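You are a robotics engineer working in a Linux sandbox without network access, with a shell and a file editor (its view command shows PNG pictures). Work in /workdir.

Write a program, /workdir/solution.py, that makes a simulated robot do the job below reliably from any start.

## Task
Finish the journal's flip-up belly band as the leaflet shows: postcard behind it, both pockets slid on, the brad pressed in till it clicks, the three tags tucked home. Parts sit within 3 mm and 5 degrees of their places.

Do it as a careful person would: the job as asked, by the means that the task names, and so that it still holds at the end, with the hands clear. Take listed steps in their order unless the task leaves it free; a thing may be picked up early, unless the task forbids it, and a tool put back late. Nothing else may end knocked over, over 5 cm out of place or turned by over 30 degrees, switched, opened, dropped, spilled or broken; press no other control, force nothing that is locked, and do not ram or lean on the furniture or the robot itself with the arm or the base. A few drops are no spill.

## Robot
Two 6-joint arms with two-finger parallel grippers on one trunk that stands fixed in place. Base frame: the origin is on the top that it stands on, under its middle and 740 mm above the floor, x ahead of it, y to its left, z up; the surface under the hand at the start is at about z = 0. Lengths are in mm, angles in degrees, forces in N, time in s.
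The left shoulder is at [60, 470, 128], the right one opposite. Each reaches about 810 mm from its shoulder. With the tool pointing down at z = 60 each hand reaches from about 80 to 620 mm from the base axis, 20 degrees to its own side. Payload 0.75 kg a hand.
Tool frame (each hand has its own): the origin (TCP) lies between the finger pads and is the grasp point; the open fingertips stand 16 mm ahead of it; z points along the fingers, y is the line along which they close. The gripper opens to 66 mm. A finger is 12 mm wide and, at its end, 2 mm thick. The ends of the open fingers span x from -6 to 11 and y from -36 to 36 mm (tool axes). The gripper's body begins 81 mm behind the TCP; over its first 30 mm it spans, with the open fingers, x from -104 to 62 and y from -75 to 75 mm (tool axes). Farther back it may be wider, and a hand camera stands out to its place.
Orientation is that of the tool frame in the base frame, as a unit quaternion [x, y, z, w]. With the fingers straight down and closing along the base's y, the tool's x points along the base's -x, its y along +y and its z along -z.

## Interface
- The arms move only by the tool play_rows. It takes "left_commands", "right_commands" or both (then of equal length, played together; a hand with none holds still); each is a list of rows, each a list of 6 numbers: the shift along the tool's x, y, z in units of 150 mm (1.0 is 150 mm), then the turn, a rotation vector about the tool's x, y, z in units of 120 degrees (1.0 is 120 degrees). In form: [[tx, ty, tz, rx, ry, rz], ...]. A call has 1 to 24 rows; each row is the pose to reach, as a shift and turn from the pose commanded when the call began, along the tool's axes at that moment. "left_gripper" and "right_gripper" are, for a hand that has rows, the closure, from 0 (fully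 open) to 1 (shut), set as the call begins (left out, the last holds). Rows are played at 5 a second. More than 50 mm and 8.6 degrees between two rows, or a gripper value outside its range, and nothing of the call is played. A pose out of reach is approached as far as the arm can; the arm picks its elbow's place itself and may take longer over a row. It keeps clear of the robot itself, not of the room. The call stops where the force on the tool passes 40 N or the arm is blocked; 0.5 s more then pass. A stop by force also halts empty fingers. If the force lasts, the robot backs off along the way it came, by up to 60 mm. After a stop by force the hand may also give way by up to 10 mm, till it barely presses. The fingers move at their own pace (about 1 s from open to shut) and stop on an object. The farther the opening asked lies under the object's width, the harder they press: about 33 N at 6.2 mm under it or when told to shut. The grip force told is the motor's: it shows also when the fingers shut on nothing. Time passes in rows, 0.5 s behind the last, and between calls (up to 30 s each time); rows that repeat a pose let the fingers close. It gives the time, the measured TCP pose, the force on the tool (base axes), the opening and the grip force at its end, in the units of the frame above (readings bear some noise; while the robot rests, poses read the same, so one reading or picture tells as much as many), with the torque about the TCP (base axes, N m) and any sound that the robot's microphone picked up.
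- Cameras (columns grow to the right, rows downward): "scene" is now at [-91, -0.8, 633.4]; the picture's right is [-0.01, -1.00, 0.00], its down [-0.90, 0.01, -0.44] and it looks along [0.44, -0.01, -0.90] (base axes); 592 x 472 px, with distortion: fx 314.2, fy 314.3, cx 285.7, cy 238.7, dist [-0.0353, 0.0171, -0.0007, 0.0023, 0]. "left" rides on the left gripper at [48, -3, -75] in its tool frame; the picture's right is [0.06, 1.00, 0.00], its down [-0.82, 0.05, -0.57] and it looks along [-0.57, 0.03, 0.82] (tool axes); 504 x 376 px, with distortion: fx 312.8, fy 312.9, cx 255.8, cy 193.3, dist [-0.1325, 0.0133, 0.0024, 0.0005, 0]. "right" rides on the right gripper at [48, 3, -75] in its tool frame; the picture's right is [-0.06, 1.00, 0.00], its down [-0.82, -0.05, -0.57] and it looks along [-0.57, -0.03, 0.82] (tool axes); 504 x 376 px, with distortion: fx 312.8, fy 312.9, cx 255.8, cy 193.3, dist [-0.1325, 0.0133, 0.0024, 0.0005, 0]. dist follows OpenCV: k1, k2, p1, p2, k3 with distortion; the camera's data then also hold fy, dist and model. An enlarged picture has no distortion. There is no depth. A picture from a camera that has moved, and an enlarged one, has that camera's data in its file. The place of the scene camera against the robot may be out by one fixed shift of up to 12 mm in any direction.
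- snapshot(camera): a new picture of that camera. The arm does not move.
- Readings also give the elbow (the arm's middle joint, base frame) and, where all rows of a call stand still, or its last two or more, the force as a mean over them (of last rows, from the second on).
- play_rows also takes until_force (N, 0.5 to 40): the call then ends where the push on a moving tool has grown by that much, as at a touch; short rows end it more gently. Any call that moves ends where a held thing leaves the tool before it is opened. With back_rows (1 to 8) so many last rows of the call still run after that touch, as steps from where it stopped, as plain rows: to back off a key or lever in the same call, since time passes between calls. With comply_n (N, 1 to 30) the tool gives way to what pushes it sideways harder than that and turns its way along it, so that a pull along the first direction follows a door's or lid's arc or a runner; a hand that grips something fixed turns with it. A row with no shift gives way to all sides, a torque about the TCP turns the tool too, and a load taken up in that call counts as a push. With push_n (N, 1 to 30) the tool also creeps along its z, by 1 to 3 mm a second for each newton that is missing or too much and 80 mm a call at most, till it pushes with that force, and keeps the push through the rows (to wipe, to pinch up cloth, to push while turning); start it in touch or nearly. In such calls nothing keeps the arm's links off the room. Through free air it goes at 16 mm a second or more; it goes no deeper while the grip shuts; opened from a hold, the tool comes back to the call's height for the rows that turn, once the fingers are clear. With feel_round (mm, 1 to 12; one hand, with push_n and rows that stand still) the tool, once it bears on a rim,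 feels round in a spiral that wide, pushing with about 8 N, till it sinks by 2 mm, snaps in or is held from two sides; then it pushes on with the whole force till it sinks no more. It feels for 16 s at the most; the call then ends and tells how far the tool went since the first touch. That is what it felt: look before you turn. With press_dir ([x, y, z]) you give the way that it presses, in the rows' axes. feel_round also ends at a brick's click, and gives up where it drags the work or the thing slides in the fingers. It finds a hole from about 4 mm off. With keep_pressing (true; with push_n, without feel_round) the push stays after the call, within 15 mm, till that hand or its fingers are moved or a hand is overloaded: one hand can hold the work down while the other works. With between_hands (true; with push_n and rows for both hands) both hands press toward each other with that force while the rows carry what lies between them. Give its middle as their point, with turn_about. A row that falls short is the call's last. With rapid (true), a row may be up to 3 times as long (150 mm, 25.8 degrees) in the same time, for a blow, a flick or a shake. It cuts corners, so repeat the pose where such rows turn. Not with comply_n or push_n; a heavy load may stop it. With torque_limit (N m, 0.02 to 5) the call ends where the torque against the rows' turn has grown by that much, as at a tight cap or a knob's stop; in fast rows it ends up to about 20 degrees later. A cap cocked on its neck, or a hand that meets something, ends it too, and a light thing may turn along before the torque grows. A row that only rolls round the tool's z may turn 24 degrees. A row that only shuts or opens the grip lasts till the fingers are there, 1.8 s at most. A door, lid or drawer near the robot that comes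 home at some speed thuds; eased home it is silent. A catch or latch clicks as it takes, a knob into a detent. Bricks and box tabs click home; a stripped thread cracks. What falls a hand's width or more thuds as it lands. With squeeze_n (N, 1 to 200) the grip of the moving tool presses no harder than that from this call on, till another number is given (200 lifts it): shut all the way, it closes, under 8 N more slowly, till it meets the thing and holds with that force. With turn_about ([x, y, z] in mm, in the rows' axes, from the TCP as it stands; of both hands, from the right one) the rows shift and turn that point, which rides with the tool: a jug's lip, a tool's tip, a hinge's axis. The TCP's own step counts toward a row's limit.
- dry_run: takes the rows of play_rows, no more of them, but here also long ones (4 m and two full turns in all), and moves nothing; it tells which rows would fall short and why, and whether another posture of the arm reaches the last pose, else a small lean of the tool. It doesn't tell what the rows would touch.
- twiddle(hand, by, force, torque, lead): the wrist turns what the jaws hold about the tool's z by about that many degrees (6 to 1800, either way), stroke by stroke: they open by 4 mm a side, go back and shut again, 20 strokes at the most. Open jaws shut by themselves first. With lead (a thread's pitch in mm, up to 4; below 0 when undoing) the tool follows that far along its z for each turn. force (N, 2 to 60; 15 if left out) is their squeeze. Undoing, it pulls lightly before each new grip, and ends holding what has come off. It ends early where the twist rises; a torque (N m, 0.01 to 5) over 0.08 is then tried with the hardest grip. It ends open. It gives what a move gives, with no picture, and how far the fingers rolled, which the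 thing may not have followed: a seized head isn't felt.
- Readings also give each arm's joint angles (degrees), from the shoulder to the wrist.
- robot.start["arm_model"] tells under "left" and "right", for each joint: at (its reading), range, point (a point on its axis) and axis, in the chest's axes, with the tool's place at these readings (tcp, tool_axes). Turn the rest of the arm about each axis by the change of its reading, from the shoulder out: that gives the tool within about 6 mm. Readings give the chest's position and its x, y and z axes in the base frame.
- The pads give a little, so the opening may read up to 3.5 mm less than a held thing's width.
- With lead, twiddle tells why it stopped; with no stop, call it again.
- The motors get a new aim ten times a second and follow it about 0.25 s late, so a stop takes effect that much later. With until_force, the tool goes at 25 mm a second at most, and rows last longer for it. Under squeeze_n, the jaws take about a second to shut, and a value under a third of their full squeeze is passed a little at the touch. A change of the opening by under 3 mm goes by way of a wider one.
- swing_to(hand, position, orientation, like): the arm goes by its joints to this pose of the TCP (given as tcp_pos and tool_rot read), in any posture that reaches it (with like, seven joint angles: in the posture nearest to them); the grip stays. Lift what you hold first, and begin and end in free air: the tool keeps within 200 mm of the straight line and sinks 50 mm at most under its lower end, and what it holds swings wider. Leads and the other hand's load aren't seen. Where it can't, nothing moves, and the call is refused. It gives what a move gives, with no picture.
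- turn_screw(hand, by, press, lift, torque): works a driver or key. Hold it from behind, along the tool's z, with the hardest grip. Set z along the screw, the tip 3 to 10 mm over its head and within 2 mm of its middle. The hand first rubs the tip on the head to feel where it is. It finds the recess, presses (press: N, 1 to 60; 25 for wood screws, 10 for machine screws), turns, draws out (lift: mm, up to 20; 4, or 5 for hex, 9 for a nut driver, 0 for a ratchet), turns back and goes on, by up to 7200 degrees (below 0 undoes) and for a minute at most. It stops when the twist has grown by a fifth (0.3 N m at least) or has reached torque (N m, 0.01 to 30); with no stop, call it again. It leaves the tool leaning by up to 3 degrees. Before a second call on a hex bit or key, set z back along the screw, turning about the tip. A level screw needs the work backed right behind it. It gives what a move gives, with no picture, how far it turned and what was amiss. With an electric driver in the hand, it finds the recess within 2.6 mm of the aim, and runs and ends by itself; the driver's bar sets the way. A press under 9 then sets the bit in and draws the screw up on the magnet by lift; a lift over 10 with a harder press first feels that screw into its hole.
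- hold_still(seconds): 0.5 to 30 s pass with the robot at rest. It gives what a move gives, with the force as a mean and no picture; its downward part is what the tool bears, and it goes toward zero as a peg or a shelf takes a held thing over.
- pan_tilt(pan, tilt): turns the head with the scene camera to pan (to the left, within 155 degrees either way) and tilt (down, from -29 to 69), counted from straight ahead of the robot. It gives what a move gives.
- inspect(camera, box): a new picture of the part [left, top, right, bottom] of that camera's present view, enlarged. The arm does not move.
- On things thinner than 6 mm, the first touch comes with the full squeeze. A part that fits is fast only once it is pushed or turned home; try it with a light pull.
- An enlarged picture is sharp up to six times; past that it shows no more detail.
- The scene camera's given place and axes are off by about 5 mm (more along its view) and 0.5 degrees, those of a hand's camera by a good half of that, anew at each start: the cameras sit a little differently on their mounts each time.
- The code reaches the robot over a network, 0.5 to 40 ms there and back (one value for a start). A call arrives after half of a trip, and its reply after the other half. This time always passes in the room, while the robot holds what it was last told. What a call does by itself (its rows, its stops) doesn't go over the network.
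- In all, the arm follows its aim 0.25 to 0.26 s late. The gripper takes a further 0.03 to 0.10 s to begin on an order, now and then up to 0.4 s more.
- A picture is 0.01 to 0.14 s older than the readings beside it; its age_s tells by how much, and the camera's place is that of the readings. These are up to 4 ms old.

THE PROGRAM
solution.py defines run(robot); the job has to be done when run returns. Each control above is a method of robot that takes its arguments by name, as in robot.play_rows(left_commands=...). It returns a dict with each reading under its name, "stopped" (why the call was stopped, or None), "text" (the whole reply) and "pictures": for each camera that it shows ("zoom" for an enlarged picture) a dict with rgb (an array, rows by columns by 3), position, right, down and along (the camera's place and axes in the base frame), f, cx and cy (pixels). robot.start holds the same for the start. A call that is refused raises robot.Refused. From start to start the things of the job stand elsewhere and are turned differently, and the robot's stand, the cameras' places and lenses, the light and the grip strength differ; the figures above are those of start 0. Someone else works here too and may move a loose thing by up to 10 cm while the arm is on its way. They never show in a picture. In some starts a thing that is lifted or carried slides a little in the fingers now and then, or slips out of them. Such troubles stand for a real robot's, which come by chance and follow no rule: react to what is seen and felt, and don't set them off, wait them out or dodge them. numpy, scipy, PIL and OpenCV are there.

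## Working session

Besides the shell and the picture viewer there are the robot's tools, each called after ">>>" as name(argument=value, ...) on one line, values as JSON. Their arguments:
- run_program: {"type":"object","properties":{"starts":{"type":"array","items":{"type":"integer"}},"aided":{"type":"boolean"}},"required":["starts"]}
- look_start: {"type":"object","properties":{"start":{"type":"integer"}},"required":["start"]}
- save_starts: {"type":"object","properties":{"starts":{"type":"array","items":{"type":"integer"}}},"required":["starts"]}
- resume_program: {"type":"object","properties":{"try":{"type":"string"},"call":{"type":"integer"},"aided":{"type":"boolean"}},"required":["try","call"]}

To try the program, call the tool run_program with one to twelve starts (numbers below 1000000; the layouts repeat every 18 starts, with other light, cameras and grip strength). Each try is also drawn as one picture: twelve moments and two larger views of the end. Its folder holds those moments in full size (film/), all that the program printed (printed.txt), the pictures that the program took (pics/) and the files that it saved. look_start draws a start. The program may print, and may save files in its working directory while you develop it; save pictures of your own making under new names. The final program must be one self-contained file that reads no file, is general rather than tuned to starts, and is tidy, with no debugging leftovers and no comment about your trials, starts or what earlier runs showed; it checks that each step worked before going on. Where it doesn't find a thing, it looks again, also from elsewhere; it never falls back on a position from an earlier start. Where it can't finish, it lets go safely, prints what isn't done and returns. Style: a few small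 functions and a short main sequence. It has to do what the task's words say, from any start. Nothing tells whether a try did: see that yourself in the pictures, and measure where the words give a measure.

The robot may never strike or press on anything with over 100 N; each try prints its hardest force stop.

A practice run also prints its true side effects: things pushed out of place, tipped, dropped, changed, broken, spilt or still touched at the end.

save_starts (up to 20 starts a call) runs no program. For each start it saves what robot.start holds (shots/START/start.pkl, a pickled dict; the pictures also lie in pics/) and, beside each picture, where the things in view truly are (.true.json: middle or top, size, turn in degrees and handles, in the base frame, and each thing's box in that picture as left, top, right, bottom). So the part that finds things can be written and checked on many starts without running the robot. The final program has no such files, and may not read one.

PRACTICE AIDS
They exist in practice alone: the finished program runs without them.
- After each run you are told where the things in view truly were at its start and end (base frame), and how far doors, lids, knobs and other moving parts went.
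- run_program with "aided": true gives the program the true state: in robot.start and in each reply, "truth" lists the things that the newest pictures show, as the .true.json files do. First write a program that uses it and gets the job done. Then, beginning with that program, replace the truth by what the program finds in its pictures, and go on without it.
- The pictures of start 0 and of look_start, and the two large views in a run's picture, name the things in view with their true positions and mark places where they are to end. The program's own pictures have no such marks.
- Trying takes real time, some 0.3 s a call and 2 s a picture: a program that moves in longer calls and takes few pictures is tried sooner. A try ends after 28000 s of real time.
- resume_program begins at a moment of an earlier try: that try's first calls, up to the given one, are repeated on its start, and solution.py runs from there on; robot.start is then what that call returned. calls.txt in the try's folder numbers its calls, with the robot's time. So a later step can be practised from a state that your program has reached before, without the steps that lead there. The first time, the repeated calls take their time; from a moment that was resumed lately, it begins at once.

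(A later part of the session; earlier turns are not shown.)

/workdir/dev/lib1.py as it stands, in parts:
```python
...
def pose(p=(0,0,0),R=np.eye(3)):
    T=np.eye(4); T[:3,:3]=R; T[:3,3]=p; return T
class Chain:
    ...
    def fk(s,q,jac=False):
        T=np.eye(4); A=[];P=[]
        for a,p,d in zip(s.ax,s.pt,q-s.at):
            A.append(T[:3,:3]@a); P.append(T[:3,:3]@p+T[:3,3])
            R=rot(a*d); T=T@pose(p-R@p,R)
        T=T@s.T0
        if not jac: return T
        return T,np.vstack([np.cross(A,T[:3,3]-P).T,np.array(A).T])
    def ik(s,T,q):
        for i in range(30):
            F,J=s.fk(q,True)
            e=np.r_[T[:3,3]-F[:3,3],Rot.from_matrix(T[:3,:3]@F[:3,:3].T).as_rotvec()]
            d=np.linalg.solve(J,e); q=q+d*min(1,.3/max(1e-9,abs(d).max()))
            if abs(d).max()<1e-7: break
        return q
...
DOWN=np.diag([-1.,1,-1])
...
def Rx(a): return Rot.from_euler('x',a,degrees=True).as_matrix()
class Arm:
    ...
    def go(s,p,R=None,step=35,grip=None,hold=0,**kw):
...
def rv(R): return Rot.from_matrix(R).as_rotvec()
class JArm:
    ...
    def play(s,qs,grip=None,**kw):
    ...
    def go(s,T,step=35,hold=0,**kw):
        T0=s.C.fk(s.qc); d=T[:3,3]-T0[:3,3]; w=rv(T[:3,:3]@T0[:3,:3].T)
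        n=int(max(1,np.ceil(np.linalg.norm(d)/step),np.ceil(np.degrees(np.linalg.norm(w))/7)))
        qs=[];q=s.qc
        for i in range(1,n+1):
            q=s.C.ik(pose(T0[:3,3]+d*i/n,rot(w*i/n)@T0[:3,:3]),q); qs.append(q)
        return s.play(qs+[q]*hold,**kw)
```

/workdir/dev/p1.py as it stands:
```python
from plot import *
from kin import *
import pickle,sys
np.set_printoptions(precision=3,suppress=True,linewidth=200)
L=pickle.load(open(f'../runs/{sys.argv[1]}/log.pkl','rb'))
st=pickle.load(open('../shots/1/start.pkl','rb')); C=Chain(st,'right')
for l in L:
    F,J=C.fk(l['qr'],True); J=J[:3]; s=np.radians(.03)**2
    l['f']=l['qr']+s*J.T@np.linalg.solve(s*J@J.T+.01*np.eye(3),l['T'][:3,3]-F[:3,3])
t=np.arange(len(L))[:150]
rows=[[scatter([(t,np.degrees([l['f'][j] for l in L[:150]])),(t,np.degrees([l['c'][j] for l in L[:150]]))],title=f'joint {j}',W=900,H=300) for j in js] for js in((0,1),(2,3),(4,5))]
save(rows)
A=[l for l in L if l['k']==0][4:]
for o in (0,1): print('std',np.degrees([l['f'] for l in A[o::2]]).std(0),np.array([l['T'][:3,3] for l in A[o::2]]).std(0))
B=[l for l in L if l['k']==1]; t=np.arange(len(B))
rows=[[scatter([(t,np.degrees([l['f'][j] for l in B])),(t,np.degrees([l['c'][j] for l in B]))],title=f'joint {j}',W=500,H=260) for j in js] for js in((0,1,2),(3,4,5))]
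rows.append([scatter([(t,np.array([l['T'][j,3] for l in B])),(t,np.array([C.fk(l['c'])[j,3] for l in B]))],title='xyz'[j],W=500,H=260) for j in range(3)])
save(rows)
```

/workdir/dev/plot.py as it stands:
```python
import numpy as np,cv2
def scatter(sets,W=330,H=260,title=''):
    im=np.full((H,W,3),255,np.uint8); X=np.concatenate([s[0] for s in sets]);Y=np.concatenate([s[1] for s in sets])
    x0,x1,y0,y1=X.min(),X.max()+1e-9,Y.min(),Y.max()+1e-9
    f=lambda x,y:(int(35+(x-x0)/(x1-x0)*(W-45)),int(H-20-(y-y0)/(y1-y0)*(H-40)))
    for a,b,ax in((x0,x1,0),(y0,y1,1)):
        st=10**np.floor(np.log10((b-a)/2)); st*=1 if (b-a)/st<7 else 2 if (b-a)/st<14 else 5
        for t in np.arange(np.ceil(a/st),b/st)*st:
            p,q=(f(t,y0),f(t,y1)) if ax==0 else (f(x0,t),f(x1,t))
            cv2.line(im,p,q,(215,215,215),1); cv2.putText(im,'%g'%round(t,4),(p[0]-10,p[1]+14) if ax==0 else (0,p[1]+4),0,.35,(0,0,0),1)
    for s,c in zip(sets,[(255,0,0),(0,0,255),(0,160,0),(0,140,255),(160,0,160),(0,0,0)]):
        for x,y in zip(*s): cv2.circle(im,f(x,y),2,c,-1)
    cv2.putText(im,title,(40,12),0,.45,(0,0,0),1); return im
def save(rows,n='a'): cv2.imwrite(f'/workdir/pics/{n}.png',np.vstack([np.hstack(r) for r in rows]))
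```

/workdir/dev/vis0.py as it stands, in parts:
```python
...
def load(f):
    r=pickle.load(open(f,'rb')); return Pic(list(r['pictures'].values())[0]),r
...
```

>>> run_program(starts=[1], aided=true)

```text
start 1: the program ran to its end; ended at 149 s after 154 calls; force stops 0; side effects: none; picture: runs/014_start1/film.png
truly, at the start (base frame, mm): open journal middle [245.0, 65.0, 14.0], turned -91.0 degrees; fern postcard middle [168.0, -175.0, 20.0], turned -90.0 degrees; rose pocket middle [330.0, -145.0, 20.0], turned -90.0 degrees; blue pocket middle [250.0, -145.0, 20.0], turned -90.0 degrees; kraft button tag middle [344.0, -250.0, 20.0], turned -90.0 degrees; striped button tag middle [286.0, -250.0, 20.0], turned -90.0 degrees; dotted button tag middle [228.0, -250.0, 20.0], turned -90.0 degrees; brass brad middle [157.0, -275.0, 20.0], turned -90.0 degrees; belly band middle [361.0, 4.0, 132.0], turned to 97.0 degrees (shut 0.0, open 150.0); belly band leaflet middle [507.0, 172.0, 133.0], turned -91.0 degrees; ephemera board middle [250.0, -205.0, 10.0], turned -90.0 degrees
truly, at the end (base frame, mm): open journal middle [245.0, 65.0, 14.0], turned -91.0 degrees; fern postcard middle [168.0, -175.0, 20.0], turned -90.0 degrees; rose pocket middle [330.0, -145.0, 20.0], turned -90.0 degrees; blue pocket middle [250.0, -145.0, 20.0], turned -90.0 degrees; kraft button tag middle [344.0, -250.0, 20.0], turned -90.0 degrees; striped button tag middle [286.0, -250.0, 20.0], turned -90.0 degrees; dotted button tag middle [228.0, -250.0, 20.0], turned -90.0 degrees; brass brad middle [157.0, -275.0, 20.0], turned -90.0 degrees; belly band middle [361.0, 4.0, 132.0], turned to 97.0 degrees (shut 0.0, open 150.0); ephemera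 board middle [250.0, -205.0, 10.0], turned -90.0 degrees; pink toddler t-shirt middle [288.0, 556.0, 23.0]; belly band leaflet middle [507.0, 172.0, 133.0], turned -91.0 degrees
truly, parts that move: belly band turns from 0 (shut) to 150 (open) degrees: 97 at the start, 97 to 97 on the way, 97 at the end
: [17.5, -39.3, 0.0, 113.4, 0.9, 105.4, 17.7], 'left_elbow': [-81.5, 513.7, 398.5], 'right_tcp_pos': [217.5, -20.2, 85.7], 'right_tool_rot': [-0.001, 1.0, -0.002, 0.003], 'right_ft_force': [-2.2, -4.5, -0.4], 'right_torque': [0.1, -0.04, -0.03], 'right_grip_width': 65.8, 'right_grip_force': 0.0, 'right_joint angles': [70.9, 26.9, 0.0, 79.3, -0.4, 74.0, 70.8], 'right_elbow': [123.5, -291.9, 371.1], "right joints allow a turn about the tool's z of": [100.0, -240.0], 'chest position': [-0.0, -0.1, 127.9], 'chest axes': [[1.0, 0.0, 0.0], [0.0, 1.0, 0.0], [0.0, 0.0, 1.0]], 'head pan, tilt': [10.0, 68.8], 'pictures': {}}
{'stopped': None, 'text': 'every row is in reach', 'every row is in reach': '', 'truth': [{'name': 'open journal', 'centre': [245.0, 65.0, 14.0], 'size': [244.0, 236.0, 28.0], 'yaw': -91.0, 'tilt': 0, 'foot_top_z': [0.0, 28.0]}, {'name': 'fern postcard', 'centre': [168.0, -175.0, 20.0], 'size': [104.0, 70.0, 11.0], 'yaw': -90.0, 'tilt': 0, 'foot_top_z': [15.0, 26.0]}, {'name': 'rose pocket', 'centre': [330.0, -145.0, 20.0], 'size': [58.0, 56.0, 10.0], 'yaw': -90.0, 'tilt': 0, 'foot_top_z': [15.0, 25.0]}, {'name': 'blue pocket', 'centre': [250.0, -145.0, 20.0], 'size': [58.0, 56.0, 10.0], 'yaw': -90.0, 'tilt': 0, 'foot_top_z': [15.0, 25.0]}, {'name': 'kraft button tag', 'centre': [344.0, -250.0, 20.0], 'size': [76.0, 43.0, 11.0], 'yaw': -90.0, 'tilt': 0, 'foot_top_z': [15.0, 26.0]}, {'name': 'striped button tag', 'centre': [286.0, -250.0, 20.0], 'size': [76.0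, 43.0, 11.0], 'yaw': -90.0, 'tilt': 0, 'foot_top_z': [15.0, 26.0]}, {'name': 'dotted button tag', 'centre': [228.0, -250.0, 20.0], 'size': [76.0, 43.0, 11.0], 'yaw': -90.0, 'tilt': 0, 'foot_top_z': [15.0, 26.0]}, {'name': 'brass brad', 'centre': [157.0, -275.0, 20.0], 'size': [16.0, 16.0, 21.0], 'yaw': -90.0, 'tilt': 0, 'foot_top_z': [10.0, 31.0]}, {'name': 'belly band', 'centre': [361.0, 4.0, 132.0], 'moves': 'turns', 'axis': [0.01, 1.0, 0.0], 'pivot': [349.0, 4.0, 28.0], 'now': 97.0, 'shut_open': [0.0, 150.0]}, {'name': 'ephemera board', 'centre': [250.0, -205.0, 10.0], 'size': [210.0, 250.0, 20.0], 'yaw': -90.0, 'tilt': 0, 'foot_top_z': [0.0, 20.0]}, {'name': 'pink toddler t-shirt', 'centre': [288.0, 556.0, 23.0], 'corners': [[187.0, 511.0, 9.0], [343.0, 488.0, 2.0], [362.0, 608.0, 8.0], [263.0, 660.0, 3.0]], 'top_z': 70.0}, {'name': 'belly band leaflet', 'centre': [507.0, 172.0, 133.0], 'size': [420.0, 193.0, 265.0], 'yaw': -91.0, 'tilt': 0, 'foot_top_z': [0.0, 265.0]}], 'pictures': {}}
```

```bash
cd /workdir/dev; python p1.py 014_start1; cut -c1-600 ../runs/014_start1/printed.txt | tail -22
```

```text
std [0.075 0.125 0.146 0.099 0.138 0.142] [0.654 0.533 0.716]
std [0.077 0.122 0.184 0.116 0.189 0.1  ] [0.484 0.558 0.633]
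left_tcp_pos: [198.9, 423.0, 280.3]
left_tool_rot: [0.0, 1.0, -0.009, 0.003]
left_ft_force: [0.2, 0.4, 0.4]
left_torque: [-0.01, -0.02, 0.0]
left_grip_width: 66.1
left_grip_force: 0.1
left_joint angles: [17.5, -39.3, 0.0, 113.4, 0.9, 105.4, 17.7]
left_elbow: [-81.5, 513.7, 398.5]
right_tcp_pos: [217.5, -20.2, 85.7]
right_tool_rot: [-0.001, 1.0, -0.002, 0.003]
right_ft_force: [-2.2, -4.5, -0.4]
right_torque: [0.1, -0.04, -0.03]
right_grip_width: 65.8
right_grip_force: 0.0
right_joint angles: [70.9, 26.9, 0.0, 79.3, -0.4, 74.0, 70.8]
right_elbow: [123.5, -291.9, 371.1]
right joints allow a turn about the tool's z of: [100.0, -240.0]
chest position: [-0.0, -0.1, 127.9]
chest axes: [[1.0, 0.0, 0.0], [0.0, 1.0, 0.0], [0.0, 0.0, 1.0]]
head pan, tilt: [10.0, 68.8]
{'stopped': None, 'time': 148.7, 'left_tcp_pos': [198.9, 423.0, 280.3], 'left_tool_rot': [0.0, 1.0, -0.009, 0.003], 'left_ft_force': [0.2, 0.4, 0.4], 'left_torque': [-0.01, -0.02, 0.0], 'left_grip_width': 66.1, 'left_grip_force': 0.1, 'left_joint angles': [17.5, -39.3, 0.0, 113.4, 0.9, 105.4, 17.7], 'left_elbow': [-81.5, 513.7, 398.5], 'right_tcp_pos': [217.5, -20.2, 85.7], 'right_tool_rot': [-0.001, 1.0, -0.002, 0.003], 'right_ft_force': [-2.2, -4.5, -0.4], 'right_torque': [0.1, -0.04, -0.03], 'right_grip_width': 65.8, 'right_grip_force': 0.0, 'right_joint angles': [70.9, 26.9, 0.0, 79.3, -0.
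{'stopped': None, 'text': 'every row is in reach', 'every row is in reach': '', 'truth': [{'name': 'open journal', 'centre': [245.0, 65.0, 14.0], 'size': [244.0, 236.0, 28.0], 'yaw': -91.0, 'tilt': 0, 'foot_top_z': [0.0, 28.0]}, {'name': 'fern postcard', 'centre': [168.0, -175.0, 20.0], 'size': [104.0, 70.0, 11.0], 'yaw': -90.0, 'tilt': 0, 'foot_top_z': [15.0, 26.0]}, {'name': 'rose pocket', 'centre': [330.0, -145.0, 20.0], 'size': [58.0, 56.0, 10.0], 'yaw': -90.0, 'tilt': 0, 'foot_top_z': [15.0, 25.0]}, {'name': 'blue pocket', 'centre': [250.0, -145.0, 20.0], 'size': [58.0, 56.0, 10.0], 'yaw'
```

View /workdir/pics/a.png

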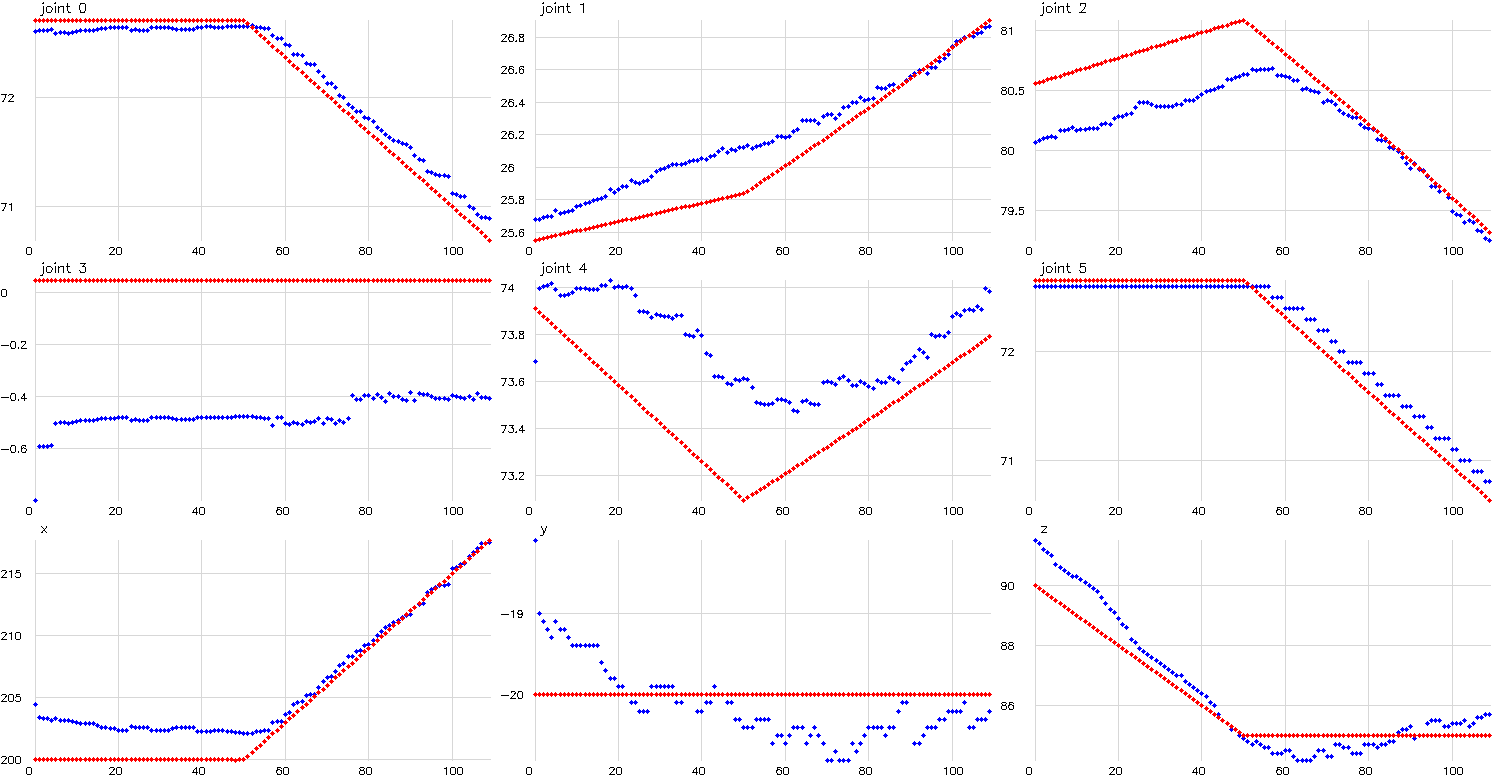

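```bash
cd /workdir/dev; cat > e7.py <<'E'
def run(robot):
    L,R=JArm(robot,'left'),JArm(robot,'right')
    L.go(pose(L.T[:3,3]*[1,1,0]+[0,0,280],DOWN)); L.go(pose([200,420,280],DOWN))
    rng=np.random.default_rng(0)
    d=np.radians([.17,1.1,.45,.25,.25,.3])
    log=[]
    for k,(A,P,Rt) in enumerate([(R,[200,-20,90],DOWN),(R,[260,-250,90],DOWN),(R,[150,60,90],DOWN),(R,[200,-20,90],Rx(25)@DOWN),(L,[220,200,90],DOWN)]):
        if A is L: R.go(pose([250,-300,200],DOWN))
        A.go(pose(P,Rt),hold=3); q0=A.C.ik(pose(P,Rt),A.q)
        for t in range(40):
            c=q0+np.radians([0,-.8,0,.4,0,0])+rng.uniform(-1,1,6)*(d+np.radians(.8))
            c0=A.qc
            r=A.play([(c+c0)/2]+[c]*3)
            log.append(dict(k=k,side=A.side,c=c,qr=A.qr.copy(),F=A.F,M=r[A.side+'_torque'],T=A.T))
    pickle.dump(log,open('log.pkl','wb'))
E
cat lib1.py e7.py > ../solution.py
cat > p1.py <<'E'
from plot import *
from kin import *
import pickle,sys
np.set_printoptions(precision=3,suppress=True,linewidth=200)
L=pickle.load(open(f'../runs/{sys.argv[1]}/log.pkl','rb'))
st=pickle.load(open('../shots/1/start.pkl','rb')); Cs={s:Chain(st,s) for s in('left','right')}
for l in L:
    C=Cs[l['side']]
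    F,J=C.fk(l['qr'],True); l['tau']=J[:3].T@l['F']/1000+J[3:].T@l['M']; J=J[:3]; s=np.radians(.03)**2
    l['f']=l['qr']+s*J.T@np.linalg.solve(s*J@J.T+.01*np.eye(3),l['T'][:3,3]-F[:3,3])
rows=[[scatter([(np.degrees([l['c'][j]-l['f'][j] for l in L if l['k']==k]),np.array([l['tau'][j] for l in L if l['k']==k])) for k in range(5)],title=f'tau vs cmd-read, joint {j}',W=600,H=380) for j in js] for js in((0,1,2),(3,4,5))]
save(rows)
E
```

```text
(no output)
```

>>> run_program(starts=[1], aided=true)

```text
start 1: the program ran to its end; ended at 286 s after 208 calls; force stops 0; side effects: none; picture: runs/015_start1/film.png
truly, at the start (base frame, mm): open journal middle [245.0, 65.0, 14.0], turned -91.0 degrees; fern postcard middle [168.0, -175.0, 20.0], turned -90.0 degrees; rose pocket middle [330.0, -145.0, 20.0], turned -90.0 degrees; blue pocket middle [250.0, -145.0, 20.0], turned -90.0 degrees; kraft button tag middle [344.0, -250.0, 20.0], turned -90.0 degrees; striped button tag middle [286.0, -250.0, 20.0], turned -90.0 degrees; dotted button tag middle [228.0, -250.0, 20.0], turned -90.0 degrees; brass brad middle [157.0, -275.0, 20.0], turned -90.0 degrees; belly band middle [361.0, 4.0, 132.0], turned to 97.0 degrees (shut 0.0, open 150.0); belly band leaflet middle [507.0, 172.0, 133.0], turned -91.0 degrees; ephemera board middle [250.0, -205.0, 10.0], turned -90.0 degrees
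truly, at the end (base frame, mm): open journal middle [245.0, 65.0, 14.0], turned -91.0 degrees; fern postcard middle [168.0, -175.0, 20.0], turned -90.0 degrees; rose pocket middle [330.0, -145.0, 20.0], turned -90.0 degrees; blue pocket middle [250.0, -145.0, 20.0], turned -90.0 degrees; kraft button tag middle [344.0, -250.0, 20.0], turned -90.0 degrees; striped button tag middle [286.0, -250.0, 20.0], turned -90.0 degrees; dotted button tag middle [228.0, -250.0, 20.0], turned -90.0 degrees; brass brad middle [157.0, -275.0, 20.0], turned -90.0 degrees; ephemera board middle [250.0, -205.0, 10.0], turned -90.0 degrees; belly band middle [361.0, 4.0, 132.0], turned to 97.0 degrees (shut 0.0, open 150.0); belly band leaflet middle [507.0, 172.0, 133.0], turned -91.0 degrees; pink toddler t-shirt middle [288.0, 556.0, 23.0]
truly, parts that move: belly band turns from 0 (shut) to 150 (open) degrees: 97 at the start, 97 to 97 on the way, 97 at the end
```

```bash
cd /workdir/dev; python p1.py 015_start1
```

```text
(no output)
```

View /workdir/pics/a.png

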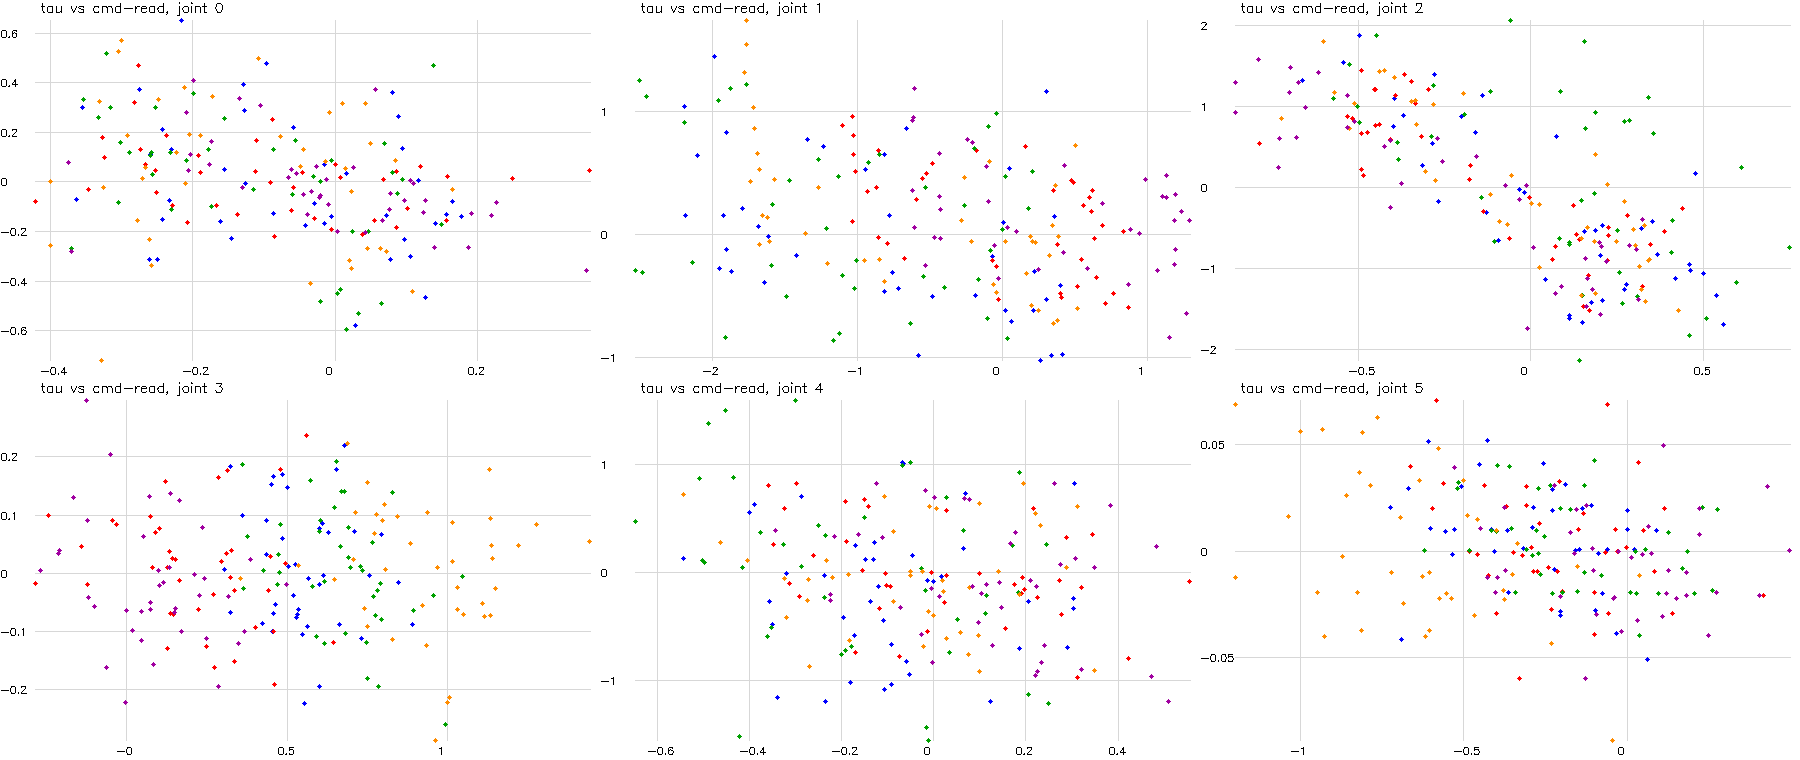

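```bash
cd /workdir/dev; cat > e7.py <<'E'
class CArm(JArm):
    bias=np.zeros(6)
    def read(s,r):
        s.last=r
        q=np.radians(r[s.side+'_joint angles'])[[0,1,3,4,5,6]]
        F,J=s.C.fk(q,True); J=J[:3]
        s.q=q+J.T@np.linalg.solve(J@J.T+2e4*np.eye(3),r[s.side+'_tcp_pos']-F[:3,3])
        s.T=s.C.fk(s.q); s.F=np.array(r[s.side+'_ft_force'])
    def model(s,q):
        T=s.C.fk(q); r=np.hypot(*(T[:2,3]-s.C.pt[0,:2])); k=(r-320)/170
        return np.radians([0,-.3-.65*k,0,0,0,0]),np.radians([.13,.8+.25*k,.33,.12,.12,.15])
    def step(s,T,eps,gain,rows,fr=1):
        g=s.C.ik(T,s.q); b,d=s.model(g)
        s.play([g+b+s.bias+fr*d*np.clip((g-s.q)/np.radians(eps),-1,1)]*rows)
        s.bias=s.bias+gain*np.clip(g-s.q,-.004,.004)
        return np.r_[s.T[:3,3]-T[:3,3],np.degrees(np.linalg.norm(rv(s.T[:3,:3]@T[:3,:3].T)))]
def run(robot):
    L,R=CArm(robot,'left'),CArm(robot,'right')
    L.go(pose(L.T[:3,3]*[1,1,0]+[0,0,280],DOWN)); L.go(pose([200,420,280],DOWN))
    log={}
    for k,(eps,gain,rows,fr) in enumerate([(.1,.4,2,1),(.2,.4,2,1),(.1,.25,2,.8),(.3,.3,5,1)]):
        rng=np.random.default_rng(0); E=log[k]=[]
        P=np.array([130,-20,90.]); R.bias=np.zeros(6)
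        R.go(pose(P,DOWN),hold=3)
        for t in range(6):
            T=pose(P+rng.uniform(-4,4,3),DOWN)
            for i in range(12): E.append(R.step(T,eps,gain,rows,fr))
        for t in range(10): E.append(R.step(pose(T[:3,3]+[1.5*t,0,0],DOWN),eps,gain,rows,fr))
        for t in range(25): E.append(R.step(pose(T[:3,3]+[15+5*t,0,0],DOWN),eps,gain,rows,fr))
        print(np.degrees(R.bias).round(2))
    pickle.dump(log,open('log.pkl','wb'))
E
cat lib1.py e7.py > ../solution.py
cat > p2.py <<'E'
from plot import *
import pickle,sys
L=pickle.load(open(f'../runs/{sys.argv[1]}/log.pkl','rb'))
rows=[]
for k,E in L.items():
    E=np.clip(np.array(E),-2.5,2.5); t=np.arange(len(E))
    rows.append([scatter([(t,E[:,j]) for j in js]+[(np.array([0,0]),np.array([-2.5,2.5]))],title=f'{k} {js}',W=800,H=200) for js in((0,1),(2,3))])
    print(k,np.sqrt((E[:72].reshape(6,12,4)[1:,4:]**2).mean((0,1))).round(2),np.sqrt((E[72:]**2).mean(0)).round(2))
save(rows)
E
```

```text
(no output)
```

>>> run_program(starts=[1], aided=true)

```text
start 1: the program ran to its end; ended at 474 s after 434 calls; force stops 0; side effects: band strip is still touched; picture: runs/016_start1/film.png
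truly, at the start (base frame, mm): open journal middle [245.0, 65.0, 14.0], turned -91.0 degrees; fern postcard middle [168.0, -175.0, 20.0], turned -90.0 degrees; rose pocket middle [330.0, -145.0, 20.0], turned -90.0 degrees; blue pocket middle [250.0, -145.0, 20.0], turned -90.0 degrees; kraft button tag middle [344.0, -250.0, 20.0], turned -90.0 degrees; striped button tag middle [286.0, -250.0, 20.0], turned -90.0 degrees; dotted button tag middle [228.0, -250.0, 20.0], turned -90.0 degrees; brass brad middle [157.0, -275.0, 20.0], turned -90.0 degrees; belly band middle [361.0, 4.0, 132.0], turned to 97.0 degrees (shut 0.0, open 150.0); belly band leaflet middle [507.0, 172.0, 133.0], turned -91.0 degrees; ephemera board middle [250.0, -205.0, 10.0], turned -90.0 degrees
truly, at the end (base frame, mm): open journal middle [245.0, 65.0, 14.0], turned -91.0 degrees; fern postcard middle [168.0, -175.0, 20.0], turned -90.0 degrees; rose pocket middle [330.0, -145.0, 20.0], turned -90.0 degrees; blue pocket middle [250.0, -145.0, 20.0], turned -90.0 degrees; kraft button tag middle [344.0, -250.0, 20.0], turned -90.0 degrees; striped button tag middle [286.0, -250.0, 20.0], turned -90.0 degrees; dotted button tag middle [228.0, -250.0, 20.0], turned -90.0 degrees; brass brad middle [157.0, -275.0, 20.0], turned -90.0 degrees; belly band middle [364.0, 4.0, 131.0], turned to 98.5 degrees (shut 0.0, open 150.0); ephemera board middle [250.0, -205.0, 10.0], turned -90.0 degrees; belly band leaflet middle [507.0, 172.0, 133.0], turned -91.0 degrees; pink toddler t-shirt middle [288.0, 556.0, 23.0]
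truly, parts that move: belly band turns from 0 (shut) to 150 (open) degrees: 97 at the start, 97 to 98.5 on the way, 98.5 at the end
[-0.08  0.12  0.04  0.46 -0.14 -0.52]
[-0.09  0.19 -0.11  0.32 -0.1  -0.22]
[-0.07  0.34 -0.12  0.33 -0.05 -0.3 ]
[-0.12  0.25 -0.14  0.31 -0.02 -0.19]
```

```bash
cd /workdir/dev; python p2.py 016_start1
```

```text
0 [0.43 0.34 0.32 0.2 ] [0.51 0.38 0.49 0.23]
1 [0.38 0.23 0.72 0.2 ] [0.56 0.37 0.93 0.24]
2 [0.39 0.35 0.85 0.24] [0.53 0.34 0.4  0.21]
3 [0.28 0.23 0.48 0.19] [0.46 0.55 1.14 0.23]
```

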